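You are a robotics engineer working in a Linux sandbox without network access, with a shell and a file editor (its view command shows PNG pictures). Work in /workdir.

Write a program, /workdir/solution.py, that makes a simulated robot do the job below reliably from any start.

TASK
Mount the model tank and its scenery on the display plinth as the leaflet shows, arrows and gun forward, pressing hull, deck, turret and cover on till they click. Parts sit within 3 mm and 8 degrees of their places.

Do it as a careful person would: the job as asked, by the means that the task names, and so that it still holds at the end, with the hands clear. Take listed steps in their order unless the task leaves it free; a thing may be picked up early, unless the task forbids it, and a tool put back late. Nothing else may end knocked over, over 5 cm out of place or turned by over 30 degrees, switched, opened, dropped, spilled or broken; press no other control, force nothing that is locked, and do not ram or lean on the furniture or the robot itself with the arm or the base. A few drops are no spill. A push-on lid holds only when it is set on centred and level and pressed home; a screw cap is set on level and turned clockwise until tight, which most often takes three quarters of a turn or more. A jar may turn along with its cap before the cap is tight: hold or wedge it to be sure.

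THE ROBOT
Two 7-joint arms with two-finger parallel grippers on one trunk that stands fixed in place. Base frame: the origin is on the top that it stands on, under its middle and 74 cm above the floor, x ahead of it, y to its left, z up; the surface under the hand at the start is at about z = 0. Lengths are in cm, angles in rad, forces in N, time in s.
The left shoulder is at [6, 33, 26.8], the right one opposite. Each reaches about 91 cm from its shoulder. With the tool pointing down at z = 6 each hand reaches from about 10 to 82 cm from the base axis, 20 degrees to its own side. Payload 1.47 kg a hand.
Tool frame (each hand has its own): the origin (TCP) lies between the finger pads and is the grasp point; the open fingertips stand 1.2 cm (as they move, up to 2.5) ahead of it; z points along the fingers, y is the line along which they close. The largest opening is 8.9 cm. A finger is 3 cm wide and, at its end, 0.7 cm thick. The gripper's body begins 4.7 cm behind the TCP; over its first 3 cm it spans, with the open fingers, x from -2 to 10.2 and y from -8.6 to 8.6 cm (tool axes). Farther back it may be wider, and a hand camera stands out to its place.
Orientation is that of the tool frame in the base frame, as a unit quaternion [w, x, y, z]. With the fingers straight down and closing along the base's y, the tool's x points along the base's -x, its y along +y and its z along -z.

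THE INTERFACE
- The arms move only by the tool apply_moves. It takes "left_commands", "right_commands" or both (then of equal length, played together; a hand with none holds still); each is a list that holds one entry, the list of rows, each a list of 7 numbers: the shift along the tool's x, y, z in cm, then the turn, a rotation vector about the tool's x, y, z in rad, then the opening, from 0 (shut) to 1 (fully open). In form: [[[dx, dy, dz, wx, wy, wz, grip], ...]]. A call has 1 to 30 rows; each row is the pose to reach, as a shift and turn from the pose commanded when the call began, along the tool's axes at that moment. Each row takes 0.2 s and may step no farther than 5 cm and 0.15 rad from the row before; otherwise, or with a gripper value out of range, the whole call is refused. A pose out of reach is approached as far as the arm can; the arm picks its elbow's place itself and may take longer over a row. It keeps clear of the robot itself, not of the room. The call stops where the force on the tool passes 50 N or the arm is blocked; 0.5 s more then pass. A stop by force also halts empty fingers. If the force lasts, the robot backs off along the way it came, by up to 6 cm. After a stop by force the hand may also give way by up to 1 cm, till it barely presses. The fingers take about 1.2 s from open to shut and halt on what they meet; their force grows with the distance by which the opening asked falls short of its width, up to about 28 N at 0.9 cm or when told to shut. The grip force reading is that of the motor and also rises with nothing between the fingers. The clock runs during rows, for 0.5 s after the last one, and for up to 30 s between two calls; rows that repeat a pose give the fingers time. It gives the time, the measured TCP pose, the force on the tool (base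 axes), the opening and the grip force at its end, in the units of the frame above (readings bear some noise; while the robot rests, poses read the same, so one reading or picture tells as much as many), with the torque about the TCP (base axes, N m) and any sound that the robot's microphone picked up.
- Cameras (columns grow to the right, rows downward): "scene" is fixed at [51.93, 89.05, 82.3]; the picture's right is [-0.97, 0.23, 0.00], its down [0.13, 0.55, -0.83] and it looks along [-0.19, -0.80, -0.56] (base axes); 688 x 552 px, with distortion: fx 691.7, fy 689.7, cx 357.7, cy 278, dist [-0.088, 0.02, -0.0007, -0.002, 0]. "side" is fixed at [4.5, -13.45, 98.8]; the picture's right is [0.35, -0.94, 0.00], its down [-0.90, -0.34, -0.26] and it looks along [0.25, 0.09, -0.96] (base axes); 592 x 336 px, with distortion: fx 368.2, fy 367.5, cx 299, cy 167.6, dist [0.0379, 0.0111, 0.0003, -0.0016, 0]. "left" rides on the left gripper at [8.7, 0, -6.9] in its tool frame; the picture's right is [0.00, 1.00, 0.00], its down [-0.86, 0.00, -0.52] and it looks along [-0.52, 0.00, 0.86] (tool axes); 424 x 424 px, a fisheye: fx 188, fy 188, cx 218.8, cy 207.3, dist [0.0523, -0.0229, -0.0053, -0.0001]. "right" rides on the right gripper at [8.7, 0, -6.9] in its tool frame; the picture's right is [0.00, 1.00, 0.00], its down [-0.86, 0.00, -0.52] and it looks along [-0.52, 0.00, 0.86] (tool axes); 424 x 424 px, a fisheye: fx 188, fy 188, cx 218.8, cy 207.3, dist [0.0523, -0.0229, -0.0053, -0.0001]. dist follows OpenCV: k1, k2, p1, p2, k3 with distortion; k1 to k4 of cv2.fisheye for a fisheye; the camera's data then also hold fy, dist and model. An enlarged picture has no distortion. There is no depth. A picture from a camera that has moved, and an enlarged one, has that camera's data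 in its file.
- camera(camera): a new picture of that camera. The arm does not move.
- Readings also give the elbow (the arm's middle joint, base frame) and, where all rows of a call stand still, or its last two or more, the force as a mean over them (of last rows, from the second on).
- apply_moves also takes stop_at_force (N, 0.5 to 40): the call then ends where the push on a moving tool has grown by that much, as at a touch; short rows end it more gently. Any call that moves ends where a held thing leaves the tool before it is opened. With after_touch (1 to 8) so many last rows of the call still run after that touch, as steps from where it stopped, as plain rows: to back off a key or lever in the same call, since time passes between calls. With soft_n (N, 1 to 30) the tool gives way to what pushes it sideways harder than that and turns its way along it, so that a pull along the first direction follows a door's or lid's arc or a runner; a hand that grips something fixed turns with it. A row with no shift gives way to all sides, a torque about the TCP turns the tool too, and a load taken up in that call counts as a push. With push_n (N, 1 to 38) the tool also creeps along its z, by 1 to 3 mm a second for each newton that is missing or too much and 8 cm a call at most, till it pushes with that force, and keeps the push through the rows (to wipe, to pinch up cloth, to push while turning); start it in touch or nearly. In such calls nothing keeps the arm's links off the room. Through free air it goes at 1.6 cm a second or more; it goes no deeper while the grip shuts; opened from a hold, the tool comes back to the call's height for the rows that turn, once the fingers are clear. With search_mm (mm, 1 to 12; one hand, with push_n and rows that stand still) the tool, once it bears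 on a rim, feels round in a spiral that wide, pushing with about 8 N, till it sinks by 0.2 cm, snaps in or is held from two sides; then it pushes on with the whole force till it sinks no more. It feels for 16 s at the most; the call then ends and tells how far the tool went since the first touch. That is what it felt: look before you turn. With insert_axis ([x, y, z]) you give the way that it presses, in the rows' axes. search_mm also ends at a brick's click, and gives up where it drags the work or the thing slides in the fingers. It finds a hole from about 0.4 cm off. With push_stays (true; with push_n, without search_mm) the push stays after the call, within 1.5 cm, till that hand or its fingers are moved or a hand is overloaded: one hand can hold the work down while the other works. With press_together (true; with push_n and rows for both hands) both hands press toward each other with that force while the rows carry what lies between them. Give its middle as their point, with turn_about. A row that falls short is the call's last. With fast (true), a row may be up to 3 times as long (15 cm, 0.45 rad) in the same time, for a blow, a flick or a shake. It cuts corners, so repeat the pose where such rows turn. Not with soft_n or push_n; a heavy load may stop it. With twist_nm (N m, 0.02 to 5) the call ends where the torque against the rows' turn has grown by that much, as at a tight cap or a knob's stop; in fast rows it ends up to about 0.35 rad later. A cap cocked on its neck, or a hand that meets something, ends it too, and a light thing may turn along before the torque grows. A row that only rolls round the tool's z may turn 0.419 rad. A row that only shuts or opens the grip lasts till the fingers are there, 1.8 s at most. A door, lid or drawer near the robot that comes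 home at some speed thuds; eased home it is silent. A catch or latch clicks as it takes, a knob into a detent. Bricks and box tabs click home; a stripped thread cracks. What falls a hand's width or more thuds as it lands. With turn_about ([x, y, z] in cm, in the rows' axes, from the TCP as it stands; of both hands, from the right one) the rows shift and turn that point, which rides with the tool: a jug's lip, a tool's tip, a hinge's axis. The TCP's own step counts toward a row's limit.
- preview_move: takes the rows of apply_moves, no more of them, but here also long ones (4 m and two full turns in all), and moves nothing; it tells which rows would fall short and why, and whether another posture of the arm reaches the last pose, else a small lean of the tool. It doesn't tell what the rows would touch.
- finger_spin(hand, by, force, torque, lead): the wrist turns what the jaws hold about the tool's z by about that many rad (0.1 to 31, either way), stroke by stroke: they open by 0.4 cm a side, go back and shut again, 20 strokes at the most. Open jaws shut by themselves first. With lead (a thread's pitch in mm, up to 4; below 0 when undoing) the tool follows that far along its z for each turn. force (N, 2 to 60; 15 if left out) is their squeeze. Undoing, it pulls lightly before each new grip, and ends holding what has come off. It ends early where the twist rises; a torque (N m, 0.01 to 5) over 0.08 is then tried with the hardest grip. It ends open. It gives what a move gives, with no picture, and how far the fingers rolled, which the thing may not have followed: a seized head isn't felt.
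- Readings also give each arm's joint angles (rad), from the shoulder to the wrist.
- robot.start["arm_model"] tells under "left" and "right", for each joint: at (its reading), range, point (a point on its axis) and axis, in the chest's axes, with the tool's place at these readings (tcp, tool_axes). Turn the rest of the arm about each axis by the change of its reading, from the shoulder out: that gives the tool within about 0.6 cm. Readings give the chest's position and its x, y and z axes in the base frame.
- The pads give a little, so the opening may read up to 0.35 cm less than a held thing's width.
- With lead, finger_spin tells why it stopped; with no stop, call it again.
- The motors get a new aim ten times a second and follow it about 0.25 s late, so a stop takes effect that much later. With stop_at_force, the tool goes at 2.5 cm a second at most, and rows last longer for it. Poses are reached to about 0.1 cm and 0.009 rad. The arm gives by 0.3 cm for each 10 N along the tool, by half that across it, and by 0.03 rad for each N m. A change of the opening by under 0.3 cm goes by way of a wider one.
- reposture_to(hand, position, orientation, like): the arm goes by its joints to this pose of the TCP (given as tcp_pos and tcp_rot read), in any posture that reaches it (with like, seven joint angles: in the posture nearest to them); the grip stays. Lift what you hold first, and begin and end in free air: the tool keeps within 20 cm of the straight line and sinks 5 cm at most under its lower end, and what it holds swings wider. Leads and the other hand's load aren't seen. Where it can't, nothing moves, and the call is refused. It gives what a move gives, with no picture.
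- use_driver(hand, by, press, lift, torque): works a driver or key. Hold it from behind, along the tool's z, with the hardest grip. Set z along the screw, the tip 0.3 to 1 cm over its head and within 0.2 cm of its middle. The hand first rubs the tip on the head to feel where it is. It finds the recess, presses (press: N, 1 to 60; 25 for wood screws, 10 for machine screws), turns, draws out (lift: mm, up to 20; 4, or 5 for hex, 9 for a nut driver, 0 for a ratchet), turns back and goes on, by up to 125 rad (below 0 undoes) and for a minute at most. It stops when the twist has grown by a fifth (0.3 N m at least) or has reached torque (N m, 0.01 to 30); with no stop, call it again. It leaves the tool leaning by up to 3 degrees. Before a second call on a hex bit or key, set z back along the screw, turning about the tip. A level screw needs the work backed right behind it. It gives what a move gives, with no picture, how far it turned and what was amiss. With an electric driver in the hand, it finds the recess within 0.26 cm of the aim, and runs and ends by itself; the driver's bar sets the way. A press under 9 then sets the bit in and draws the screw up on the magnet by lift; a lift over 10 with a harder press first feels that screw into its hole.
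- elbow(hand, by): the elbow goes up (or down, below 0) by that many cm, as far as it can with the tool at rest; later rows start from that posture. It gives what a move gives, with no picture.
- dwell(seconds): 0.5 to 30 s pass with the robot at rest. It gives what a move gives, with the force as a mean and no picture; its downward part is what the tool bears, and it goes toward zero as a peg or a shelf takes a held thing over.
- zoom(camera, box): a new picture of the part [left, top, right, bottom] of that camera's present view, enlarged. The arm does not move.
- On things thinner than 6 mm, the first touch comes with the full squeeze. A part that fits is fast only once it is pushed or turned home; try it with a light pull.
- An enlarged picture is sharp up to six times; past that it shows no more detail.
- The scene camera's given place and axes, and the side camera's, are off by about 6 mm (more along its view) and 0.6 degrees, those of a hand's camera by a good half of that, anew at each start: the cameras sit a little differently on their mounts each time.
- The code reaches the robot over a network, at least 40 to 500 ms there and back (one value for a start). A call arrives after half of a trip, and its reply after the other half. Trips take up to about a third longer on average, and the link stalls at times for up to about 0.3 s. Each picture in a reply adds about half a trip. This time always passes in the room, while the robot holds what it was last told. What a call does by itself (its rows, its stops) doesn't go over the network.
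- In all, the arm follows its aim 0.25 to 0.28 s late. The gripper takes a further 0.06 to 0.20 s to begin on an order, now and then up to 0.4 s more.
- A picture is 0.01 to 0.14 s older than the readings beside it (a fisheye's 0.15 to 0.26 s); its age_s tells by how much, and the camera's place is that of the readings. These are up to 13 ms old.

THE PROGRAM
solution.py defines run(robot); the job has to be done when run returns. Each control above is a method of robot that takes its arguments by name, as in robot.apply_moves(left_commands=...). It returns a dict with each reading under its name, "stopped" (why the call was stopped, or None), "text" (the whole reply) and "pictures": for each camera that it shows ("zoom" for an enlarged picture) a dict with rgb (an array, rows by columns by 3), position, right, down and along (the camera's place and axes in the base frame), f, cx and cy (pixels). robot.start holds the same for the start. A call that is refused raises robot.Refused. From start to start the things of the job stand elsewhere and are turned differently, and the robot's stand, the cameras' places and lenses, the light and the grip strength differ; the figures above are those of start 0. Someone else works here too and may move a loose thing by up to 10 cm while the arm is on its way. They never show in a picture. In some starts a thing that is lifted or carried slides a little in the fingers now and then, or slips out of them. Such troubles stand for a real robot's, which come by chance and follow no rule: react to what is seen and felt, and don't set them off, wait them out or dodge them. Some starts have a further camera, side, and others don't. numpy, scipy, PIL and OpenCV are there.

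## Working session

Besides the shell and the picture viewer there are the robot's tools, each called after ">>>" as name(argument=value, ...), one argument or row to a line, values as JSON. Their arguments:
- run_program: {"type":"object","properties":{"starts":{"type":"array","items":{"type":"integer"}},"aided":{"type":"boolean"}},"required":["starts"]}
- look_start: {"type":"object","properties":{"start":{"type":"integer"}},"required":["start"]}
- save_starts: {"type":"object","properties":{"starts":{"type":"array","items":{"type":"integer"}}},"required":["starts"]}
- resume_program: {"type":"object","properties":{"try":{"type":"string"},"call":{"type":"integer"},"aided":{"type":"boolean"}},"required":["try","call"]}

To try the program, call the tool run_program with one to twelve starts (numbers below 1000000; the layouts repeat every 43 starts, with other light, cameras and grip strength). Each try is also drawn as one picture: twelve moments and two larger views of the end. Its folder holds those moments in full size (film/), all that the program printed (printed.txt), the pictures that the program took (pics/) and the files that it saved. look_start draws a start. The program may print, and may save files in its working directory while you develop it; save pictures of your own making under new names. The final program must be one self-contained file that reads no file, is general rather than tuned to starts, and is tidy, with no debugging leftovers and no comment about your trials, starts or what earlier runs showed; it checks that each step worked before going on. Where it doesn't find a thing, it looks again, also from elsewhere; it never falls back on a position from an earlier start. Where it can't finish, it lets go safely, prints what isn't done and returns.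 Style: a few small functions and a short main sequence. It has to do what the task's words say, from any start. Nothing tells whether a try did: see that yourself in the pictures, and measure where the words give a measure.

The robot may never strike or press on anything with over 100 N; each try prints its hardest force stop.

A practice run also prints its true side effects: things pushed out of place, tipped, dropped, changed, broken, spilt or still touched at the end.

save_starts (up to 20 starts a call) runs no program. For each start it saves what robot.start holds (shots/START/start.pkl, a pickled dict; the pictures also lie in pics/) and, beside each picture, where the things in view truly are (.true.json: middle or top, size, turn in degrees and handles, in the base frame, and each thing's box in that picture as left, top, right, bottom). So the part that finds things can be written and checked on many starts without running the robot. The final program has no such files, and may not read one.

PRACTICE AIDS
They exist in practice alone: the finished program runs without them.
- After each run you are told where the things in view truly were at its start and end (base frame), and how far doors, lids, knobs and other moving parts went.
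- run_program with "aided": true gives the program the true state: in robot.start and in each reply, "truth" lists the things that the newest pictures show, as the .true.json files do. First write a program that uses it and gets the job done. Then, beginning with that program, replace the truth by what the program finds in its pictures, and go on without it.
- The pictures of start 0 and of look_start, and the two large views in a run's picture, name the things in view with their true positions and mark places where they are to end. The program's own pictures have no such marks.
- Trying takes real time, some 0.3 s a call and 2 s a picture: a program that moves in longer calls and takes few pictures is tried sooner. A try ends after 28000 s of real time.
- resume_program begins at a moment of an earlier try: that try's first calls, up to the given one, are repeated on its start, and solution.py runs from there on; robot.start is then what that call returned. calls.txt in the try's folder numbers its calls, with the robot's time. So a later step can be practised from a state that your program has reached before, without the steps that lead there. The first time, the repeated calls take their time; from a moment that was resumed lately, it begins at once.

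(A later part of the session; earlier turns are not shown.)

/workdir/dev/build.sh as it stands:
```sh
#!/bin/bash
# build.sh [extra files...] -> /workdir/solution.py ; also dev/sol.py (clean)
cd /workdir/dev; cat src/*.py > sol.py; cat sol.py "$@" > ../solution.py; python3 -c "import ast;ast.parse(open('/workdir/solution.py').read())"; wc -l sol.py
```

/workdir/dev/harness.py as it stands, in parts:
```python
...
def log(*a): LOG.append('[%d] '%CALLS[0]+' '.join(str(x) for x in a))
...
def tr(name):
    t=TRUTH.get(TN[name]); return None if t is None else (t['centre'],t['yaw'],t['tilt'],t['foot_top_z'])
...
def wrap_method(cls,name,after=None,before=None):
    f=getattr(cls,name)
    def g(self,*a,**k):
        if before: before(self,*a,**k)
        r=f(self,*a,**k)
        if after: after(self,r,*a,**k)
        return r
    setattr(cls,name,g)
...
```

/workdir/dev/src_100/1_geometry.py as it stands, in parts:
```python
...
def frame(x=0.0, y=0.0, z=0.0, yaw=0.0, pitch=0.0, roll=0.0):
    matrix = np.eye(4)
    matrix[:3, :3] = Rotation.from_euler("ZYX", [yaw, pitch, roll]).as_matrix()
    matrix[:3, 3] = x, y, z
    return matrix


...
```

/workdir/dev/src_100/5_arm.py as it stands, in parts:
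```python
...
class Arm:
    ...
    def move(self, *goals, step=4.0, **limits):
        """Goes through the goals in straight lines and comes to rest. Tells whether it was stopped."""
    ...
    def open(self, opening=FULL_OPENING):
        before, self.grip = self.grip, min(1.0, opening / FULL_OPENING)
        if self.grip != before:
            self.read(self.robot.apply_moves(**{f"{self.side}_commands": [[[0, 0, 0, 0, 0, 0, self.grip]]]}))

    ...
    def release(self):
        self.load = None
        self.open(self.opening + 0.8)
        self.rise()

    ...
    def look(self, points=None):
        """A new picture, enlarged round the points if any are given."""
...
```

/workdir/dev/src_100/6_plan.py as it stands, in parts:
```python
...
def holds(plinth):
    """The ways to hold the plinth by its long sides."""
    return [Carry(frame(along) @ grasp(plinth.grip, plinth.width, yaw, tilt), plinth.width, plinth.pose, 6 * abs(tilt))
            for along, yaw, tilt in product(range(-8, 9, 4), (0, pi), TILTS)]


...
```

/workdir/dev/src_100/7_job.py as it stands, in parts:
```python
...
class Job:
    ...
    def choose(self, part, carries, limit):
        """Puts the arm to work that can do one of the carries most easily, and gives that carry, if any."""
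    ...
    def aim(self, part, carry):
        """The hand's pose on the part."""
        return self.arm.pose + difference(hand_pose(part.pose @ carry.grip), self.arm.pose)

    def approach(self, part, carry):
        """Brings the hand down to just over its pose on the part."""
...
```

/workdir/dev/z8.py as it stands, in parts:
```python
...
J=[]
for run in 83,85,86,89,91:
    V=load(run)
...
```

```bash
cd /workdir/dev; cat harness.py res.py one.py; sed -i 's/for run in 83,85,86,89,91:/for run in 83,:/' z8.py; cat src/*.py > sol.py; time timeout 400 python3 z8.py
```

```text
# ================================================================ DEV HARNESS
import pickle, time, traceback, builtins
TN={'plinth':'display plinth','wall':'miniature brick wall','name plate':'name plate','drums':'miniature oil drums','tree':'miniature fir tree','hull':'tracked lower hull','deck':'model deck','turret':'model turret','cover':'clear display cover'}
TRUTH={}; PICS=[]; LOG=[]; CALLS=[0]; JOB=[]; TAG=['']; AIDED=[0]
np.set_printoptions(precision=3,suppress=True,linewidth=200)
def log(*a): LOG.append('[%d] '%CALLS[0]+' '.join(str(x) for x in a))
def print(*a): log('PRINT',*a,'%.2f'%LAST[0][0] if 'no longer' in a[0] else ''); builtins.print(*a)
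def true_pose(name):
    t=TRUTH.get(TN[name])
    if t is None: return None
    return frame(*t['centre'][:2],max(0,t['foot_top_z'][0]) if t['foot_top_z'][0]>.3 else 0,np.radians(t['yaw']))@frame({'hull':.08,'turret':2.9}.get(name,0))
def brief(T): return None if T is None else np.r_[T[:3,3],np.degrees(Rotation.from_matrix(T[:3,:3]).as_euler('ZYX'))].round(2)
def tr(name):
    t=TRUTH.get(TN[name]); return None if t is None else (t['centre'],t['yaw'],t['tilt'],t['foot_top_z'])
class Spy:
    def __init__(s,robot):
        s.last=dict(robot.start); s.robot=robot; s.start=robot.start; s.Refused=robot.Refused; s.note(robot.start)
    def note(s,o):
        for t in o.get('truth') or []:
            old=TRUTH.get(t['name']); held=[TN[a.load.name] for j in JOB for a in j.arms if a.load]
            if old and t['name'] in TN.values() and t['name'] not in held and (norm(np.subtract(old['centre'],t['centre']))>.19): (t['name']==TN['plinth'] or not any(TN[p.name]==t['name'] for j in JOB for p in j.seats)) and log('MOVED',t['name'],old['centre'],old['yaw'],'->',t['centre'],t['yaw'],t['tilt'])
            TRUTH[t['name']]=t
    def __getattr__(s,name):
        def call(**kw):
            o=getattr(s.robot,name)(**kw)
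            if name=='preview_move':
                if 'every row' not in o['text']: log('preview',list(kw)[0][:5],o['text'][28:110].replace('\n',' '))
                return o
            CALLS[0]+=1; s.note(o); s.last.update(o)
            for sd in ('left','right'):
                if sd+'_commands' in kw and o[sd+'_elbow'][2]<34: log('WARN elbow',sd,o[sd+'_elbow'],o[sd+'_tcp_pos'],o[sd+'_joint angles'])
            if 'leant' in o['text']: log('WARN',[l for l in o['text'].split('\n') if 'leant' in l])
            side=next((k.split('_')[0] for k in kw if k.endswith('_commands')),None)
            if side and (o['stopped'] and 'force on the tool changed' not in o['stopped'] or o.get('heard') and o['heard']!='snap' or any('out of reach' in k for k in o) or VERBOSE):
                log('  ',side,np.array(o[side+'_tcp_pos']),'F',o[side+'_force'],'w',o[side+'_width'],str(o['stopped'])[:70],'HEARD '+str(o['heard']) if o.get('heard') else '',['SHORT' for k in o if 'out of reach' in k] or '')
            return o
        return call
VERBOSE=False
def wrap_method(cls,name,after=None,before=None):
    f=getattr(cls,name)
    def g(self,*a,**k):
        if before: before(self,*a,**k)
        r=f(self,*a,**k)
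        if after: after(self,r,*a,**k)
        return r
    setattr(cls,name,g)
def keep(arm,view,*a,**k):
    p=dict(view.picture); p['rgb']=cv2.imencode('.png',p['rgb'])[1]
    st=[f.name for f in traceback.extract_stack() if f.name not in('g','keep','run','<module>')][-4:]
    PICS.append(dict(pic=p,side=arm.side,call=CALLS[0],opening=arm.opening,truth=dict(TRUTH),err=arm.mount_error,load=arm.load and arm.load.name,hold=arm.hold,stack=st,tag=TAG[0],poses={q.name:q.pose for q in JOB[0].kit}))
wrap_method(Arm,'look',keep)
wrap_method(Job,'__init__',lambda j,r,*a:JOB.append(j))
wrap_method(Job,'calibrate',lambda j,r:log('calibrated',j.arm.side,j.arm.mount_error,err(j.plinth)))
wrap_method(Job,'work_on',lambda j,r,p:p in j.seats and (AIDED[0] and j.arm.look(moved(j.others(None)[p],p.points)),log('DONE',p.name,rel(p))) or not r and log('GAVE UP',p.name,tr(p.name)),lambda j,p,*a:TAG[0]!=p.name and (TAG.__setitem__(0,p.name),log('=====',p.name,'t',getattr(j.right.robot,'last',{}).get('time_s') if CALLS[0] else 0)))
wrap_method(Job,'drag',lambda j,r,p:log('DRAGGED',brief(p.pose)[:3],tr(p.name)))
wrap_method(Job,'make_room',lambda j,r,p:log('WARN make_room',r,tr('plinth'),tr(p.name)))
wrap_method(Job,'in_seat',lambda j,r,p:(not r or LAST[0][0]<.6) and log('WARN in_seat',p.name,'%.2f'%LAST[0][0],rel(p)))
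wrap_method(Arm,'untangle',lambda a,r:log('WARN untangled',a.side))
def err(p,pose=None):
    t=true_pose(p.name); pose=p.pose if pose is None else pose
    if t is None: return brief(pose).tolist()
    if tr(p.name)[2]>5 or not upright(pose): return brief(level_under(p,pose))[:4].tolist(),'up' if upright(pose) else 'lying',tr(p.name)
    return 'err',brief(inv(t)@pose)[:4].tolist()
wrap_method(Job,'inspect',lambda j,r,p,pl:log('inspect',p.name,pl.round(0),'%.2f'%r[0],'LOW' if r[0]<p.par else '',err(p,r[1])))
LAST=[0]
_matches=matches
def matches(*a):
    for x in _matches(*a): LAST[0]=x; yield x
wrap_method(Job,'measure',lambda j,r,p:log('measure',p.name,'%.2f'%LAST[0][0],'fit moved %.2f'%norm((p.pose-LAST[0][1])[:2,3]),err(p)))
wrap_method(Job,'choose',lambda j,r,p,c,l:log('choose',l,r and (j.arm.side,hand_pose(p.pose@r.grip).round(2).tolist(),hand_pose(r.goal@r.grip).round(2).tolist(),round(j.ranked(p,p.pose,[r])[0][0],1))))
wrap_method(Job,'pick',lambda j,r,p,c:log('picked w',j.arm.opening,j.arm.robot.last[j.arm.side+'_finger_force'],round(j.arm.grip*8.9,2)))
wrap_method(Job,'put_down',lambda j,r,g:log('put_down',brief(g),tr(TAG[0])))
wrap_method(Arm,'touch',lambda a,r,g,f=0:log('   touch %.2f'%r,a.robot.last[a.side+'_force'],a.clicks,rel(next(p for p in JOB[0].kit if p.name==TAG[0]))))
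wrap_method(Arm,'wiggle',lambda a,r,g,rr,f:log('   wiggle %d %.2f'%(len(rr),a.at[2,3]-g[2]),a.clicks))
wrap_method(Job,'press',lambda j,r,p,h:log('PRESSED',p.name,j.arm.clicks,rel(p)))
def rel(p):
    if true_pose('plinth') is None or true_pose(p.name) is None: return ''
    return 'off',(brief(inv(true_pose('plinth')@frame(*p.seat))@true_pose(p.name))[:4]).tolist(),'tilt',tr(p.name)[2]
HELD={}
def after_play(arm,r,poses,**k):
    if arm.load and TN[arm.load.name] in TRUTH:
        t=TRUTH[TN[arm.load.name]]; p=np.r_[moved(inv(arm.at),t['centre']),t['tilt']]
        old=HELD.get(id(arm.load))
        if old is None or old[1]!=GRASPS[0] or abs(p-old[0])[:3].max()>.17 or abs(p-old[0])[3]>1:
            if old is not None and old[1]==GRASPS[0]: log('SLID',arm.load.name,(p-old[0]).round(2),'hand tilt %.2f'%arm.pose[4],'z %.1f'%arm.pose[2],'tilt',t['tilt'])
            HELD[id(arm.load)]=(p,GRASPS[0])
    if r and 'stop_at_force' in k and 'touch' not in [f.name for f in traceback.extract_stack()]: log('WARN guard',(arm.at[:3,3]-poses[-1][:3]).round(2),k['stop_at_force'],'F',arm.robot.last[arm.side+'_force'])
GRASPS=[0]
def after_open(arm,r,w=9):
    if 'click'==traceback.extract_stack()[-3].name and w<arm.opening-.05: log('light grip',arm.robot.last[arm.side+'_finger_force'])
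    if w==0:
        GRASPS[0]+=1
        for q in JOB[0].kit:
            t=TRUTH.get(TN[q.name])
            if t: HELD[id(q)]=(np.r_[moved(inv(arm.at),t['centre']),t['tilt']],GRASPS[0])
wrap_method(Arm,'play',after_play); wrap_method(Arm,'open',after_open)
_run=run
def run(robot):
    t=time.time(); c=time.process_time(); AIDED[0]='truth' in robot.start
    try: _run(Spy(robot))
    except Exception: log('CRASH',traceback.format_exc()); builtins.print('CRASH')
    finally:
        log('END real %.0f cpu %.0f pics %d'%(time.time()-t,time.process_time()-c,len(PICS)))
        open('log.txt','w').write('\n'.join(LOG)+'\n'); pickle.dump(PICS,open('views.pkl','wb'))


def survey(self):
    self.look_out(self.arm.pose[1]) if False else None
    for y in (-45, -20, 5, 25):
        self.look_out(y); self.arm.look()
    T = true_pose('plinth')
    for p in self.kit:
        t = TRUTH[TN[p.name]]
        p.pose, p.known, p.lost = frame(*t['centre'][:2]), True, True
        if p is self.plinth: p.pose = T
        elif t['foot_top_z'][0] > .5 and norm((inv(T) @ true_pose(p.name))[:2, 3] - p.seat[:2]) < 1.5 and t['tilt'] < 50:
            self.note_mounted(p, frame(*p.seat)); p.lost = False
            continue
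        elif t['tilt'] < 3: p.pose, p.lost, p.likeness = true_pose(p.name), False, .9
        self.places.append(p.pose[:2, 3])
    self.unsure = True
    self.waiting()[0].tries = 1
    log('RESUMED', [p.name for p in self.seats])
Job.survey = survey
_run2 = run
def run(robot):
    robot.start.update(robot.apply_moves(right_commands=[[[0,0,0,0,0,0,1.0]]], left_commands=[[[0,0,0,0,0,0,1.0]]]))
    robot.start["pictures"] = {s: robot.camera(camera=s)["pictures"][s] for s in ("left", "right")}
    _run2(robot)

_work_on = Job.work_on; TARGET = []
def work_on(self, part):
    ok = _work_on(self, part)
    return ok and not (TARGET and TARGET[0] in self.seats)
Job.work_on = work_on
def survey2(self):
    survey(self); TARGET.append(self.waiting()[0])
Job.survey = survey2
hull 16 least margins [0.12, 0.15, 0.17, 0.18, 0.18, 0.18]
    ('hull', 83, 12, 395, 90, 0.0, [0.55, 0.85, 0.85])
    ('hull', 83, 12, 538, 90, 0.0, [0.56, 0.85, 0.84])
    ('hull', 83, 12, 544, 90, 0.0, [0.56, 0.85, 0.85])
    ('hull', 83, 12, 558, 90, 0.0, [0.56, 0.85, 0.85])
    ('hull', 83, 12, 585, 90, 0.0, [0.56, 0.85, 0.85])
    ('hull', 83, 12, 599, 90, 0.0, [0.56, 0.85, 0.85])
    ('hull', 83, 12, 613, 90, 0.0, [0.56, 0.85, 0.85])
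    ('hull', 83, 12, 647, 90, 0.0, [0.59, 0.85, 0.84])
    ('hull', 83, 12, 653, 90, 0.0, [0.58, 0.85, 0.84])
    ('hull', 83, 12, 667, 90, 0.0, [0.58, 0.85, 0.85])
    ('hull', 83, 12, 689, 90, 0.0, [0.59, 0.86, 0.85])
    ('hull', 83, 12, 704, 90, 0.0, [0.59, 0.86, 0.85])
    ('hull', 83, 12, 718, 90, 0.0, [0.59, 0.86, 0.85])
    ('hull', 83, 12, 751, 90, 0.0, [0.58, 0.87, 0.86])
    ('hull', 83, 12, 777, 90, 0.0, [0.58, 0.86, 0.86])
    ('hull', 83, 12, 806, 90, 0.0, [0.67, 0.62, 0.62])
    ('hull', 83, 12, 817, 90, 0.0, [0.68, 0.62, 0.62])
    ('hull', 83, 12, 831, 90, 0.0, [0.69, 0.63, 0.63])
    ('hull', 83, 12, 869, 90, 0.0, [0.69, 0.68, 0.68])
    ('hull', 83, 12, 915, 90, 0.0, [0.67, 0.81, 0.81])
    ('hull', 83, 12, 921, 90, 0.0, [0.67, 0.82, 0.82])
    ('hull', 83, 12, 943, 90, 0.0, [0.68, 0.81, 0.81])
    ('hull', 83, 12, 968, 90, 0.0, [0.75, 0.82, 0.82])
    ('hull', 83, 12, 995, 90, 0.0, [0.77, 0.79, 0.79])
    ('hull', 83, 12, 1005, 90, 0.0, [0.78, 0.79, 0.79])
    ('hull', 83, 12, 1027, 90, 0.0, [0.78, 0.79, 0.79])
    ('hull', 83, 12, 1047, 90, 0.0, [0.73, 0.81, 0.81])
    ('hull', 83, 12, 1079, 90, 0.0, [0.73, 0.81, 0.82])
deck 20 least margins [0.19, 0.24, 0.24, 0.25, 0.26, 0.26]
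    ('deck', 83, 12, 915, 90, -0.1, [0.65, 0.65, 0.66])
    ('deck', 83, 12, 921, 90, -0.1, [0.64, 0.65, 0.66])
    ('deck', 83, 12, 943, 90, -0.1, [0.66, 0.65, 0.66])
    ('deck', 83, 12, 968, 90, -0.1, [0.7, 0.66, 0.65])
    ('deck', 83, 12, 995, 90, -0.1, [0.68, 0.66, 0.68])
    ('deck', 83, 12, 1005, 90, -0.1, [0.68, 0.66, 0.68])
    ('deck', 83, 12, 1027, 90, -0.1, [0.68, 0.66, 0.68])
    ('deck', 83, 12, 1047, 90, -0.1, [0.68, 0.65, 0.67])
    ('deck', 83, 12, 1079, 90, -0.1, [0.68, 0.65, 0.67])
turret 12 least margins [0.13, 0.23, 0.24, 0.25, 0.26, 0.27]
real	3m12.014s
user	5m52.879s
sys	0m1.671s
```

```bash
cd /workdir; ls; ls -d */100* */099* 2>/dev/null | head -30; f=$(ls -d */100*| head -1); head -60 $f/printed.txt | cut -c1-260
```

```text
dev
pics
runs
shots
solution.py
start0
runs/099_start1108
runs/099_start1109
runs/099_start1111
runs/099_start1112
runs/099_start1113
runs/099_start1114
runs/099_start1115
runs/099_start1116
runs/099_start1117
runs/099_start1118
runs/099_start1119
runs/099_start1120
runs/100_start1109
Setback: the deck slipped out of the fingers.
Setback: the name plate did not show at the expected place.
Not mounted: name plate, deck, turret, cover.
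```

```bash
cd /workdir; head -70 runs/100_start1109/log.txt | cut -c1-250
```

```text
[0] ===== wall t 0
[9] RESUMED ['wall', 'name plate', 'drums', 'tree', 'hull']
[15] inspect plinth [29. -2.] 0.88  ('err', [-0.14, 0.42, 0.0, -1.0])
[17] measure plinth 0.89 fit moved 0.06 ('err', [-0.2, 0.44, 0.0, -0.44])
[19] WARN in_seat name plate 0.42 ('off', [-0.05, 0.05, -0.0, -0.0], 'tilt', 0)
[22] DONE wall ('off', [-0.02, -0.04, -0.0, -0.0], 'tilt', 0)
[22] ===== deck t 545.0
[28] inspect deck [27. -7.] 0.84 LOW ([27.11, -8.37, 0.0, -70.0], 'lying', ([27.0, -8.2, 2.0], 22.0, 95, [-0.1, 4.1]))
[28] choose 9 None
[41] calibrated right [ 0.282 -0.105  0.286 -0.011 -0.    -0.005] ('err', [-0.04, -0.0, 0.0, -0.06])
[42] choose 10 ('right', [26.94, -7.9, 4.75, 0.35, 0.0], [23.52, -13.88, 4.75, -1.57, 0.0], np.float64(6.6))
[44] measure deck 0.89 fit moved 0.05 ([27.14, -8.89, 0.0, -68.49], 'lying', ([27.0, -8.2, 2.0], 22.0, 95, [-0.1, 4.1]))
[47] measure deck 0.88 fit moved 0.09 ([27.09, -8.82, 0.0, -67.58], 'lying', ([27.0, -8.2, 2.0], 22.0, 95, [-0.1, 4.1]))
[49] MOVED model deck [27.0, -8.2, 2.0] 22.0 -> [27.1, -8.4, 2.0] 23.0 90
[51] MOVED model deck [27.1, -8.4, 2.0] 23.0 -> [27.0, -8.3, 2.8] 23.0 90
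[52] picked w 1.01 14.5 0.61
[53]    right [ 25.52 -10.81  12.15] F [-0.4, -0.2, 0.7] w 0.63 stopped in row 10 (right hand): the held thing left the tool; the comm  
[53] PRINT Setback: the deck slipped out of the fingers. 
[62] inspect deck [ 24. -10.] 0.95  ([23.87, -9.91, 0.0, 5.0], 'up', ([23.8, -9.9, 0.8], 5.0, 14, [-0.2, 1.8]))
[64] measure plinth 0.89 fit moved 0.02 ('err', [-0.05, -0.02, 0.0, -0.03])
[66] WARN in_seat name plate 0.38 ('off', [0.11, 1.35, 0.4, 1.0], 'tilt', 96)
[70] measure plinth 0.89 fit moved 0.08 ('err', [-0.0, -0.08, 0.0, -0.1])
[71] WARN in_seat name plate 0.61 ('off', [0.11, 1.35, 0.4, 1.0], 'tilt', 96)
[73] measure plinth 0.87 fit moved 0.12 ('err', [-0.06, 0.02, 0.0, -0.2])
[74] WARN in_seat name plate 0.60 ('off', [0.11, 1.35, 0.4, 1.0], 'tilt', 96)
[74] ===== name plate t 659.5
[80] inspect name plate [22. -5.] 0.73 LOW ([22.82, -4.94, 0.96, -166.51], 'lying', ([22.6, -4.9, 2.2], 17.0, 96, [1.7, 2.7]))
[84] inspect name plate [ 59. -11.] 0.58 LOW ([59.16, -11.71, 0.0, -0.0], 'lying', ([22.6, -4.9, 2.2], 17.0, 96, [1.7, 2.7]))
[88] inspect name plate [59.  7.] 0.57 LOW ([59.41, 5.21, 0.0, -160.0], 'lying', ([22.6, -4.9, 2.2], 17.0, 96, [1.7, 2.7]))
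[94] inspect name plate [22. -4.] 0.79 LOW ([22.79, -4.7, 2.26, 106.84], 'lying', ([22.6, -4.9, 2.2], 17.0, 96, [1.7, 2.7]))
[94] choose 18 None
[94] WARN make_room False ([29.0, -2.6, 1.2], 16.0, 0, [0.0, 2.4]) ([22.6, -4.9, 2.2], 17.0, 96, [1.7, 2.7])
[95] choose 41.59666543861853 ('right', [22.89, -5.51, 5.99, 1.57, -0.38], [22.89, -11.51, 5.99, 1.57, -0.38], np.float64(4.5))
[98] measure name plate 0.76 fit moved 0.00 ([22.84, -4.38, 2.26, 108.84], 'lying', ([22.6, -4.9, 2.2], 17.0, 96, [1.7, 2.7]))
[101]    touch 0.74 [-0.2, 0.2, -0.4] 0 ('off', [0.09, 1.26, 0.3, 1.0], 'tilt', 96)
[102] MOVED name plate [22.6, -5.0, 2.1] 17.0 -> [22.7, -5.8, 2.1] 16.0 63
[102] MOVED model deck [23.8, -9.9, 0.8] 5.0 -> [23.8, -10.2, 0.5] 7.0 0
[103] DRAGGED [ 23.08 -11.66   2.74] ([22.7, -5.8, 2.1], 16.0, 63, [1.3, 2.9])
[110] inspect name plate [22. -5.] 0.88  ([22.72, -5.98, 1.4, -74.08], 'lying', ([22.7, -5.8, 2.1], 16.0, 63, [1.3, 2.9]))
[110] choose 18 None
[111] choose 42.06427927224352 ('right', [22.3, -6.03, 5.67, 0.79, -0.38], [26.54, -10.27, 5.67, 0.79, -0.38], np.float64(4.9))
[114] measure name plate 0.59 fit moved 0.00 ([22.56, -5.98, 1.4, -74.08], 'lying', ([22.7, -5.8, 2.1], 16.0, 63, [1.3, 2.9]))
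[117]    touch 0.94 [0.3, -0.9, 0.5] 0 ('off', [-0.13, 0.49, 0.3, -0.0], 'tilt', 84)
[118] MOVED model deck [23.8, -10.2, 0.5] 7.0 -> [24.4, -10.6, 0.5] 7.0 0
[119] DRAGGED [26.72 -9.37  2.49] ([22.7, -5.8, 2.1], 16.0, 62, [1.3, 2.9])
[126] inspect name plate [22. -5.] 0.89  ([22.76, -5.78, 1.34, 109.87], 'lying', ([22.7, -5.8, 2.1], 16.0, 62, [1.3, 2.9]))
[126] choose 18 None
[126] WARN make_room False ([29.0, -2.7, 1.2], 16.0, 0, [0.0, 2.4]) ([22.7, -5.8, 2.1], 16.0, 62, [1.3, 2.9])
[127] choose 41.79396007502156 ('right', [23.55, -6.76, 5.93, -0.79, 0.21], [29.09, -9.06, 5.93, -0.79, 0.21], np.float64(4.6))
[130] measure name plate 0.74 fit moved 0.00 ([22.69, -5.8, 1.34, 113.87], 'lying', ([22.7, -5.8, 2.1], 16.0, 62, [1.3, 2.9]))
[133]    touch 0.55 [0.6, -0.4, 0.4] 0 ('off', [-0.01, 0.56, -0.0, -0.0], 'tilt', 63)
[134] MOVED display plinth [29.0, -2.7, 1.2] 16.0 -> [29.2, -2.7, 1.2] 16.0 0
[134] MOVED name plate [22.7, -5.8, 2.1] 16.0 -> [23.0, -5.9, 2.1] 16.0 61
[134] MOVED model deck [24.4, -10.7, 0.5] 7.0 -> [24.8, -10.9, 1.0] 2.0 19
[135] MOVED model deck [24.8, -10.9, 1.0] 2.0 -> [24.8, -11.2, 0.5] 3.0 0
[135] DRAGGED [28.62 -8.97  2.49] ([23.0, -5.9, 2.1], 16.0, 61, [1.3, 2.9])
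[142] inspect name plate [23. -5.] 0.89  ([23.15, -6.08, 1.59, -74.22], 'lying', ([23.0, -5.9, 2.1], 16.0, 61, [1.3, 2.9]))
[142] choose 18 None
[143] choose 41.858406784423835 ('right', [22.59, -5.77, 5.69, 0.0, -0.38], [26.83, -10.02, 5.69, 0.0, -0.38], np.float64(4.8))
[146] measure name plate 0.71 fit moved 0.00 ([23.15, -5.91, 1.59, -74.22], 'lying', ([23.0, -5.9, 2.1], 16.0, 61, [1.3, 2.9]))
[149]    touch 0.94 [0.5, -0.4, 0.2] 0 ('off', [0.09, 0.53, 0.3, -0.0], 'tilt', 88)
[150] MOVED name plate [23.0, -5.8, 2.1] 16.0 -> [23.1, -6.0, 2.1] 17.0 61
[150] MOVED model deck [24.8, -11.2, 0.5] 3.0 -> [25.3, -11.6, 0.5] 3.0 0
[151] DRAGGED [27.14 -9.42  2.49] ([23.1, -6.0, 2.1], 17.0, 61, [1.3, 2.9])
[158] inspect name plate [23. -7.] 0.89  ([23.25, -6.18, 1.76, -74.8], 'lying', ([23.1, -6.0, 2.1], 17.0, 61, [1.3, 2.9]))
[158] choose 18 None
[158] WARN make_room False ([29.3, -2.7, 1.2], 17.0, 0, [0.0, 2.4]) ([23.1, -6.0, 2.1], 17.0, 61, [1.3, 2.9])
[159] choose 41.67761960207372 ('right', [22.21, -5.87, 5.62, 3.14, 0.21], [26.45, -10.11, 5.62, 3.14, 0.21], np.float64(4.6))
[162] measure name plate 0.76 fit moved 0.00 ([23.02, -5.99, 1.76, -68.8], 'lying', ([23.1, -6.0, 2.1], 17.0, 61, [1.3, 2.9]))
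[165]    touch 0.87 [-0.1, 0.1, 0.0] 0 ('off', [0.04, 0.55, 0.3, 0.0], 'tilt', 90)
```

```bash
cd /workdir/dev; cat src/5_*.py; ls src
```

```text
# ---------------------------------------------------------------- the arms

FULL_OPENING = 8.9
BASES = {"left": np.array([6, 33]), "right": np.array([6, -33])}
PARKED = {"left": (44, 48, 46, 0, 0), "right": (14, -70, 30, -1.4, 0)}
EASY_JOINTS = [0, -0.3, 0, 2.1, 0, 1.3, 0]
POSTS, POST_RADIUS = [(0, 0), *BASES.values()], 6.5     # the robot's mast and columns
LANE = 31           # x of the free lane between the robot and the leaflet
LEAFLET_FOOT = 43   # the leaflet is taken to lean back from here unless a part shows that there is more room
FAR_EDGE = 73       # x of the table's edge, where a wall may rise
CARRY = 7.4         # hand and load travel this high, above all parts

PROFILE = [(3.7, -15), (3, -9), (2.4, -4.8), (0, -4.8), (-2.4, -4.8), (-2.7, -7), (-3, -10), (-3.7, -15), (-4.5, -22)]
BODY = mirrored(*[(x, y, z) for x, z in PROFILE for y in (0, 2.6, 5.2)],                       # the gripper's housing,
                (-5.7, 1.6, -8.4), (-5.7, 0, -8.4), (-5.7, 1.6, -12),                          # its plug
                (9.8, 2, -6.7), (9.8, 0, -6.7), (11, 2, -8.8), (7, 1.5, -7), (4.5, 1.5, -7))   # and its camera


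def fingertip(opening):
    """How far the fingertips stand ahead of the TCP."""
    return sqrt(5.5 ** 2 - (opening / 2 - 0.9) ** 2) - 3


def fingers(opening):
    tip, half = fingertip(opening), opening / 2
    profile = [(half, tip), (half + 0.35, tip), (half + 0.7, tip), (half + 1.15, tip - 0.9), (half + 1.6, tip - 1.8),
               (half + 2.5, -1.5), (5.2 + 0.4 * opening, -4), (half, -2), (half, 0)]
    finger = np.array([(x, y, z) for x in np.linspace(-1.5, 1.5, 7) for y, z in profile])
    return [finger, finger * [1, -1, 1]]


def hand_points(opening):
    return np.vstack([*fingers(opening), BODY])


def room_gaps(points, foot=LEAFLET_FOOT):
    """How far the points keep from the leaflet or the wall ahead, and from each of the robot's posts."""
    ahead = (np.minimum(foot + 0.7 * points[:, 2], FAR_EDGE) - points[:, 0]).min()
    return np.array([ahead, *(norm(points[:, :2] - post, axis=1).min() - POST_RADIUS for post in POSTS)])


def room_cost(points, foot=LEAFLET_FOOT):
    return np.maximum(0, 1 - room_gaps(points, foot)) @ (2, 2, 3, 3)


def above(pose, shape, height=CARRY):
    """The pose raised till all of the shape that rides on the tool is at least that high."""
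    return raised(pose, max(0, height - moved(hand_frame(pose), shape)[:, 2].min()))


class Arm:
    def __init__(self, robot, side):
        self.robot, self.side, self.base = robot, side, BASES[side]
        self.lens = robot.start["pictures"][side]
        self.white = np.median(self.lens["rgb"][-55:-25, 180:260], axis=(0, 1))     # the gripper's white body
        self.mount_error, self.calibrated = np.zeros(6), False
        self.bias = np.eye(4)       # from the TCP's reading to where the camera's data put it
        self.grip, self.clicks = 1.0, 0     # clicks counts the catches that took in this try, less those that gave way
        self.load, self.hold = None, None   # the held part and its frame in the tool's
        self.tried = []             # the frames at which it has meant to grip
        self.stalls, self.tangled = 0, False    # how often it has fallen short, and whether it just has
        self.locate(robot.start)

    def locate(self, reply):
        """Takes the hand's pose from the readings alone."""
        self.read(reply)
        self.aim = self.at          # the commanded frame, from which rows count
        self.doubt = 0.01           # its variance
        self.pose = hand_pose(self.at)
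        roll = reply[f"{self.side}_joint angles"][6]
        wound = self.azimuth(self.pose) + (roll if self.side == "left" else -roll)
        self.pose[3] = wound + wrap(self.pose[3] - wound)

    def read(self, reply):
        w, *vector = reply[f"{self.side}_tcp_rot"]
        self.at = nudge([*reply[f"{self.side}_tcp_pos"], *Rotation.from_quat([*vector, w]).as_rotvec()]) @ self.bias
        self.opening = float(np.clip(reply[f"{self.side}_width"], 0, FULL_OPENING))
        self.elbow_height = reply[f"{self.side}_elbow"][2]
        self.clicks += str(reply.get("heard")).count("snap") - str(reply.get("heard")).count("pop")

    def clicked(self):
        return self.clicks > 0

    def shape(self):
        """Points of the hand and its load, in the tool frame."""
        return np.vstack([hand_points(self.opening), *self.load_pieces()])

    def load_pieces(self):
        return [moved(self.hold, piece) for piece in self.load.solids] if self.load else []

    def wrist(self, pose):
        """Where the wrist is from the shoulder."""
        x, y, z, yaw, tilt = pose
        return np.r_[(x, y) - self.base, z - 26.8] + 24.7 * np.r_[-sin(tilt) * cos(yaw), -sin(tilt) * sin(yaw), cos(tilt)]

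    def azimuth(self, pose):
        return atan2(*self.wrist(pose)[1::-1])

    def unwound(self, pose):
        """The same pose, with its yaw counted so that the wrist is turned by less than half a turn."""
        return np.r_[pose[:3], self.azimuth(pose) + wrap(pose[3] - self.azimuth(pose)), pose[4]]

    def strain(self, pose):
        """Grows as the pose folds, stretches or twists the arm, or lays it against the mast or a column."""
        wrist, twist = self.wrist(pose), abs(pose[3] - self.azimuth(pose))
        mast = norm(self.base + wrist[:2] * np.clip(-self.base @ wrist[:2] / (wrist[:2] @ wrist[:2]), 0, 1))
        other = norm(wrist[:2] + (0, 2 * self.base[1]))
        column = min(norm(0.64 * pose[:2] + 0.36 * (self.base + wrist[:2]) - base) for base in BASES.values())
        excess = np.maximum(0, (21 - norm(wrist[:2]), norm(wrist) - 64, 10 * (twist - 2.4),
                                13 - mast, 23 - other, 3 * (13 - column)))
        return 0.3 * excess @ excess + 0.1 * twist

    def distrust(self, hand):
        """Grows with each stall of the arm, and with each earlier try to grip at that frame."""
        return 1.5 * (self.stalls + sum(norm((hand - earlier) * (8, 8, 8, 0.5)) < 1.2 for earlier in self.tried))

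    def easy_near(self, pose):
        """The pose, shifted as little as it takes to make it easy and clear of the room."""
        def cost(shift):
            trial = pose + shift
            return 0.2 * norm(shift) + self.strain(trial) + 3 * room_cost(moved(hand_frame(trial), shape))

        shape = self.shape()
        return pose + min(((x, y, 0, 0, 0) for x, y in product(range(-21, 22, 3), repeat=2)), key=cost)

    def route(self, start, goal, shape):
        """Poses that lead up, across and down to the goal, by way of the lane where that is clearer."""
        goal, level = self.unwound(goal), min(max(start[2], goal[2]), 24)
        twists = [pose[3] - self.azimuth(pose) for pose in (start, goal)]

        def across(*vias):
            corners = np.array([start[:2], *vias, goal[:2]])
            poses = np.linspace(start, goal, 7)
            poses[:, 2] = np.maximum(poses[:, 2], level)
            for axis in (0, 1):
                poses[:, axis] = np.interp(range(7), np.linspace(0, 6, len(corners)), corners[:, axis])
            for pose in poses:
                pose[3] = np.clip(pose[3], *(self.azimuth(pose) + np.r_[min(-2.5, *twists), max(2.5, *twists)]))
            return poses

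        def cost(poses):
            cramped = max(room_cost(moved(hand_frame(pose), shape)) for pose in poses[1:-1])   # all ways share the ends
            return max(map(self.strain, poses)) + 3 * cramped + 0.02 * norm(np.diff(poses[:, :2], axis=0), axis=1).sum()

        ways = [across(), across((LANE, (start[1] + goal[1]) / 2)), across((LANE, start[1]), (LANE, goal[1]))]
        return [*min(ways, key=cost), goal]

    def rows(self, poses):
        rows, last = [], np.array([0, 0, 0, 1.0])
        for pose in poses:
            step = inv(self.aim) @ hand_frame(pose)
            turn = Rotation.from_matrix(step[:3, :3]).as_quat()
            last = turn if turn @ last > 0 else -turn
            vector = last[:3] * 2 * atan2(norm(last[:3]), last[3]) / (norm(last[:3]) + 1e-12)
            rows.append([float(value) for value in (*step[:3, 3], *vector, self.grip)])
        return {f"{self.side}_commands": [rows]}

    def reaches(self, poses):
        try:
            return "every row is in reach" in self.robot.preview_move(**self.rows(poses))["text"]
        except self.robot.Refused:
            return False

    def play(self, poses, **limits):
        """One call of rows. Tells whether it was stopped on the way."""
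        reply = self.robot.apply_moves(**self.rows(poses), **limits)
        self.read(reply)
        nearest = min(poses, key=lambda pose: norm(hand_frame(pose) - self.at))
        self.track(nearest if reply["stopped"] else poses[-1], "push_n" in limits)
        if self.load and self.opening < self.grip * FULL_OPENING + 0.1:
            part, self.load = self.load, None
            part.pose = frame(*self.pose[:2])
            raise Setback(f"the {part.name} slipped out of the fingers")
        if any("out of reach" in key for key in reply) and not reply["stopped"] and norm(self.pose - poses[-1]) > 0.3:
            self.stalls, self.tangled = self.stalls + 1, True
            raise Setback(f"the {self.side} arm fell short")
        return bool(reply["stopped"])

    def track(self, expected, crept=False):
        """Updates the commanded frame, weighing where it should be against where the hand has landed."""
        miss = difference(hand_pose(self.at), expected)
        astray = crept or norm(miss[:3]) > 0.3 or norm(miss[3:]) > 0.02
        self.doubt += astray + (0.003 * norm(expected - self.pose)) ** 2 + 0.012 ** 2
        trust = self.doubt / (self.doubt + 0.05 ** 2)
        self.doubt *= 1 - trust
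        self.aim = hand_frame(expected) @ nudge(trust * change_of(inv(hand_frame(expected)) @ self.at))
        self.pose = expected + miss * astray

    def move(self, *goals, step=4.0, **limits):
        """Goes through the goals in straight lines and comes to rest. Tells whether it was stopped."""
        poses = [self.pose]
        for goal in goals:
            change = goal - poses[-1]
            count = int(max(norm(change[:3]) / step, norm(change[3:]) / 0.13)) + 1
            poses.extend(np.linspace(poses[-1], goal, count + 1)[1:])
        poses = poses[1:] + poses[-1:] * 2
        return any(self.play(poses[i:i + 30], **limits) for i in range(0, len(poses), 30))

    def untangle(self):
        """Goes by its joints to an easy posture over the lane."""
        with suppress(Setback):
            self.move(above(self.pose, self.shape(), CARRY + 6))
        self.tangled = False
        self.locate(self.robot.reposture_to(hand=self.side, position=[LANE + 3, 0.8 * float(self.base[1]), 28],
                                            orientation=[0, 1, 0, 0], like=EASY_JOINTS))

    def travel(self, goal):
        """Goes to the goal by a clear route. On a long way down, or in beside the leaflet, it stops at a touch."""
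        if self.tangled:
            self.untangle()
        if self.elbow_height < 41:
            self.read(self.robot.elbow(hand=self.side, by=20))
        way = self.route(self.pose, np.array(goal, float), self.shape())
        free = len(way) - (2 if goal[0] > LEAFLET_FOOT + 12 else int(way[-2][2] > goal[2] + 5))
        if self.move(*way[:free]) or way[free:] and self.move(*way[free:], step=1, stop_at_force=8):
            raise Setback(f"the {self.side} arm was stopped on its way")

    def rise(self):
        self.move(above(self.pose, self.shape()), step=1.5)

    def touch(self, goal, force=1.5):
        """Creeps toward the goal till the hand bears on something. Gives its height over the goal."""
        self.move(raised(goal, -0.3), step=0.05, stop_at_force=force)
        return self.at[2, 3] - goal[2]

    def push(self, poses, force):
        """Goes through the poses while it pushes down."""
        self.play(poses, push_n=force, insert_axis=(-self.aim[2, :3]).tolist())

    def wiggle(self, centre, radii, force):
        """Pushes down lightly while it goes round the centre in a spiral."""
        spiral = [centre[:2] + radius * np.r_[cos(0.7 * i), sin(0.7 * i)] for i, radius in enumerate([*radii, 0, 0])]
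        self.push([np.r_[place, self.pose[2], centre[3:]] for place in spiral], force)

    def park(self):
        self.travel(PARKED[self.side])

    def open(self, opening=FULL_OPENING):
        before, self.grip = self.grip, min(1.0, opening / FULL_OPENING)
        if self.grip != before:
            self.read(self.robot.apply_moves(**{f"{self.side}_commands": [[[0, 0, 0, 0, 0, 0, self.grip]]]}))

    def ease(self):
        """Eases the shut fingers to a grip that suits a small part."""
        self.open(max(self.opening - 0.62, 0.6 * self.opening))

    def release(self):
        self.load = None
        self.open(self.opening + 0.8)
        self.rise()

    def abandon(self):
        """Lowers the load where it is and lets go."""
        self.move(raised(self.pose, -moved(self.at, self.shape())[:, 2].min()), step=0.3, stop_at_force=3)
        self.release()

    def look(self, points=None):
        """A new picture, enlarged round the points if any are given."""
        if points is None:
            picture = self.robot.camera(camera=self.side)["pictures"][self.side]
        else:
            edges = zoom_box(self.lens, self.at @ MOUNT @ nudge(self.mount_error), points)
            picture = self.robot.zoom(camera=self.side, box=edges)["pictures"]["zoom"]
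        view = View(picture, self.white, self.mount_error)
        opaque = fingers(self.opening) + ([] if self.load and self.load.clear else self.load_pieces())
        view.hide([moved(view.hand, piece) for piece in opaque])
        offset = nudge(change_of(inv(self.at) @ view.hand))
        self.bias, self.at, self.aim = self.bias @ offset, self.at @ offset, self.aim @ offset
        return view


1_geometry.py
2_kit.py
3_vision.py
4_search.py
5_arm.py
6_plan.py
7_job.py
```

```bash
cd /workdir/dev; cat > top.py <<'E'

MOST_TRIES = 7
_advance = Job.advance; ONCE = []
def advance(self, part):
    if not ONCE:
        ONCE.append(1)
        plinth = self.plinth
        carry = self.choose(plinth, holds(plinth), 12)
        self.approach(plinth, carry)
        self.arm.move(self.aim(plinth, carry), step=0.15, stop_at_force=3)
        self.arm.open(plinth.width - 0.5)
        plinth.pose, plinth.lost, part.lost = plinth.pose @ frame(0, 4), True, True
        self.arm.move(self.aim(plinth, carry), step=0.3, stop_at_force=8)
        self.arm.release()
        return
    _advance(self, part)
Job.advance = advance
wrap_method(Job,'topple',lambda j,r,p,c:(j.arm.look(),log('TOPPLED',tr(p.name))))
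E
./build.sh harness.py res.py one.py top.py
```

```text
1380 sol.py
```

>>> resume_program(
  try="099_start1109",
  call=244,
  aided=true,
)

```text
start 1109: the program ran to its end; ended at 1010 s after 209 calls; force stops 0; side effects: none; picture: runs/101_start1109/film.png
truly, at the start (base frame, cm): display plinth middle [28.6, -2.8, 1.2], turned 14.0 degrees; miniature brick wall middle [43.4, -27.2, 1.2], turned 48.0 degrees; name plate middle [31.5, -15.7, 1.0], turned -38.0 degrees; miniature fir tree middle [46.9, 17.8, 2.1], turned 150.0 degrees; miniature oil drums middle [42.0, -10.2, 0.9], turned -154.0 degrees; tracked lower hull middle [21.1, -30.8, 0.9], turned 110.0 degrees; model deck middle [29.8, -26.7, 0.5], turned -91.0 degrees; model turret middle [17.5, -17.1, 0.7], turned -58.0 degrees; clear display cover middle [39.2, 10.0, 2.9], turned -5.0 degrees; display case leaflet middle [64.4, -6.6, 13.3], turned -91.0 degrees; toy tank carton middle [67.0, 29.1, 15.0], turned -92.0 degrees; toy tank carton middle [67.0, 29.5, 5.0], turned -89.0 degrees
truly, at the end (base frame, cm): display plinth middle [29.0, -2.6, 1.2], turned 16.0 degrees; miniature brick wall middle [21.6, -2.9, 2.5], turned 16.0 degrees; name plate middle [22.9, -6.2, 2.3], turned 16.0 degrees; miniature fir tree middle [36.4, 0.9, 3.4], turned 166.0 degrees; miniature oil drums middle [37.0, -1.6, 2.2], turned 16.0 degrees; tracked lower hull middle [29.8, -2.3, 2.7], turned 16.0 degrees; model deck middle [24.4, -11.4, 2.0], turned -135.0 degrees; model turret middle [17.5, -17.1, 0.7], turned -58.0 degrees; clear display cover middle [39.2, 10.0, 2.9], turned -5.0 degrees; toy tank carton middle [67.0, 29.1, 15.0], turned -92.0 degrees; commander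 figure middle [45.0, 46.0, 1.7], turned -90.0 degrees
Not mounted: deck, turret, cover.
```

```bash
cd /workdir; cat dev/src_098/*.py > solution.py; cat runs/101_start1109/log.txt | cut -c1-230 | head -80
```

```text
[0] ===== wall t 0
[9] RESUMED ['wall', 'name plate', 'drums', 'tree', 'hull']
[15] inspect plinth [29. -2.] 0.87  ('err', [-0.16, 0.34, 0.0, -1.0])
[17] measure plinth 0.88 fit moved 0.14 ('err', [0.02, 0.47, 0.0, -0.11])
[19] WARN in_seat name plate 0.40 ('off', [-0.05, 0.05, -0.0, -0.0], 'tilt', 0)
[22] DONE wall ('off', [-0.02, -0.04, -0.0, -0.0], 'tilt', 0)
[22] ===== deck t 545.1
[28] inspect deck [26. -7.] 0.84 LOW ([27.1, -8.27, 0.0, -70.0], 'lying', ([27.0, -8.2, 2.0], 22.0, 95, [-0.1, 4.1]))
[41] calibrated right [ 0.271  0.022  0.336 -0.004 -0.001 -0.003] ('err', [-0.03, 0.01, 0.0, -0.22])
[42] choose 12 ('right', [32.82, -1.51, 2.15, 0.28, 0.0], [32.73, -1.04, 2.15, 0.28, 0.0], np.float64(0.9))
[44] measure plinth 0.90 fit moved 0.09 ('err', [-0.11, 0.05, 0.0, -0.25])
[49] WARN guard [ 1.17 -3.8   0.1 ] 8 F [1.6, -0.4, 0.7]
[58] inspect plinth [29. -2.] 0.88  ('err', [0.02, 0.08, 0.0, -1.0])
[64] inspect deck [27. -8.] 0.91  ([26.88, -7.84, 0.0, 110.0], 'lying', ([27.0, -8.2, 2.0], 22.0, 95, [-0.1, 4.1]))
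[64] choose 9 None
[65] choose 11 ('right', [27.05, -8.31, 4.75, 0.35, -0.0], [24.37, -11.43, 4.75, 0.79, -0.0], np.float64(4.6))
[68] measure deck 0.87 fit moved 0.10 ([26.94, -7.84, -0.0, 112.14], 'lying', ([27.0, -8.2, 2.0], 22.0, 95, [-0.1, 4.1]))
[71] measure deck 0.86 fit moved 0.13 ([26.95, -7.82, 0.0, 112.13], 'lying', ([27.0, -8.2, 2.0], 22.0, 95, [-0.1, 4.1]))
[73] MOVED model deck [27.0, -8.2, 2.0] 22.0 -> [27.1, -8.4, 2.0] 22.0 90
[75] MOVED model deck [27.1, -8.4, 2.0] 22.0 -> [27.1, -8.4, 2.8] 22.0 90
[76] picked w 0.99 17.0 0.59
[79]    touch 0.02 [0.3, -0.5, 0.3] 0 ('off', [-7.72, -7.29, -3.27, 29.0], 'tilt', 90)
[81] put_down [ 24.73 -11.79   2.03  45.     0.   -90.  ] ([24.4, -11.5, 2.0], 45.0, 90, [-0.1, 4.1])
[88] inspect deck [ 24. -11.] 0.87  ([24.89, -11.76, 0.0, -45.0], 'lying', ([24.4, -11.5, 2.0], 45.0, 90, [-0.1, 4.1]))
[88] choose 9 None
[89] choose 12 ('right', [24.53, -11.4, 4.75, 0.79, 0.0], [23.52, -13.88, 4.75, -1.57, 0.0], np.float64(4.1))
[92] measure deck 0.78 fit moved 0.15 ([25.39, -11.13, 0.0, -45.23], 'lying', ([24.4, -11.5, 2.0], 45.0, 90, [-0.1, 4.1]))
[95] measure deck 0.75 fit moved 0.09 ([24.69, -11.83, 0.0, -45.19], 'lying', ([24.4, -11.5, 2.0], 45.0, 90, [-0.1, 4.1]))
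[99] MOVED model deck [24.3, -11.5, 2.0] 45.0 -> [24.3, -11.5, 2.8] 45.0 90
[100] picked w 1.0 17.9 0.6
[103]    touch -0.01 [0.0, 0.2, 0.0] 0 ('off', [-9.25, -9.35, -3.27, -106.0], 'tilt', 90)
[105] put_down [ 24.02 -13.88   2.03 -90.     0.    90.  ] ([23.5, -13.9, 2.0], -90.0, 90, [-0.1, 4.1])
[113] inspect deck [ 24. -15.] 0.90  ([23.99, -14.28, 0.0, -0.0], 'lying', ([23.5, -13.9, 2.0], -90.0, 90, [-0.1, 4.1]))
[113] choose 9 None
[114] choose 13 ('right', [23.49, -14.28, 4.75, -1.57, 0.0], [24.37, -11.43, 4.75, 0.79, 0.0], np.float64(3.3))
[118] measure deck 0.92 fit moved 0.15 ([23.98, -14.55, 0.0, -0.23], 'lying', ([23.5, -13.9, 2.0], -90.0, 90, [-0.1, 4.1]))
[121] measure deck 0.89 fit moved 0.15 ([23.98, -14.62, 0.0, 0.3], 'lying', ([23.5, -13.9, 2.0], -90.0, 90, [-0.1, 4.1]))
[125] MOVED model deck [23.5, -13.9, 2.0] -90.0 -> [23.4, -13.8, 2.9] -90.0 90
[126] picked w 0.99 15.2 0.59
[129]    touch -0.01 [-0.6, -0.4, -0.4] 0 ('off', [-8.44, -7.6, -3.27, 29.0], 'tilt', 90)
[131] put_down [  24.73  -11.79    2.03 -135.      0.     90.  ] ([23.8, -12.0, 2.0], 45.0, 90, [-0.1, 4.1])
[138] inspect deck [ 23. -11.] 0.89  ([24.03, -11.33, 0.0, 135.0], 'lying', ([23.8, -12.0, 2.0], 45.0, 90, [-0.1, 4.1]))
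[139] choose 9 ('right', [22.26, -9.56, 5.29, 0.79, 0.0], [25.44, -12.74, 5.29, 0.79, 0.0], np.float64(0.0))
[142] measure deck 0.87 fit moved 0.15 ([23.79, -11.54, 0.0, 134.54], 'lying', ([23.8, -12.0, 2.0], 45.0, 90, [-0.1, 4.1]))
[145] WARN guard [-2.15  1.86  0.37] 4 F [-0.1, -0.6, 0.1]
[147] TOPPLED ([23.8, -12.0, 2.0], 45.0, 90, [-0.1, 4.1])
[154] inspect deck [ 23. -12.] 0.85 LOW ([24.39, -12.24, 0.0, -45.0], 'lying', ([23.8, -12.0, 2.0], 45.0, 90, [-0.1, 4.1]))
[154] choose 9 None
[169] calibrated left [ 0.111 -0.237  0.201 -0.004  0.    -0.006] ('err', [-0.08, 0.08, 0.0, -0.19])
[170] choose 15 ('left', [24.03, -11.89, 4.75, -2.36, 0.0], [24.37, -11.43, 4.75, 0.79, 0.0], np.float64(4.2))
[173] measure deck 0.94 fit moved 0.06 ([24.07, -12.33, 0.0, -44.89], 'lying', ([23.8, -12.0, 2.0], 45.0, 90, [-0.1, 4.1]))
[176] measure deck 0.93 fit moved 0.15 ([24.1, -12.33, 0.0, -45.0], 'lying', ([23.8, -12.0, 2.0], 45.0, 90, [-0.1, 4.1]))
[180] MOVED model deck [23.8, -12.0, 2.0] 45.0 -> [23.9, -12.1, 2.9] 45.0 89
[181] picked w 1.01 14.7 0.61
[185]    touch 0.03 [-0.2, 0.2, 0.2] 0 ('off', [-7.7, -7.19, -3.27, -151.0], 'tilt', 89)
[187] put_down [  24.73  -11.79    2.03 -135.      0.     90.  ] ([24.4, -11.4, 2.0], -135.0, 90, [-0.1, 4.1])
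[187] GAVE UP deck ([24.4, -11.4, 2.0], -135.0, 90, [-0.1, 4.1])
[188] PRINT Not mounted: deck, turret, cover. 
[188] END real 372 cpu 95 pics 57
```

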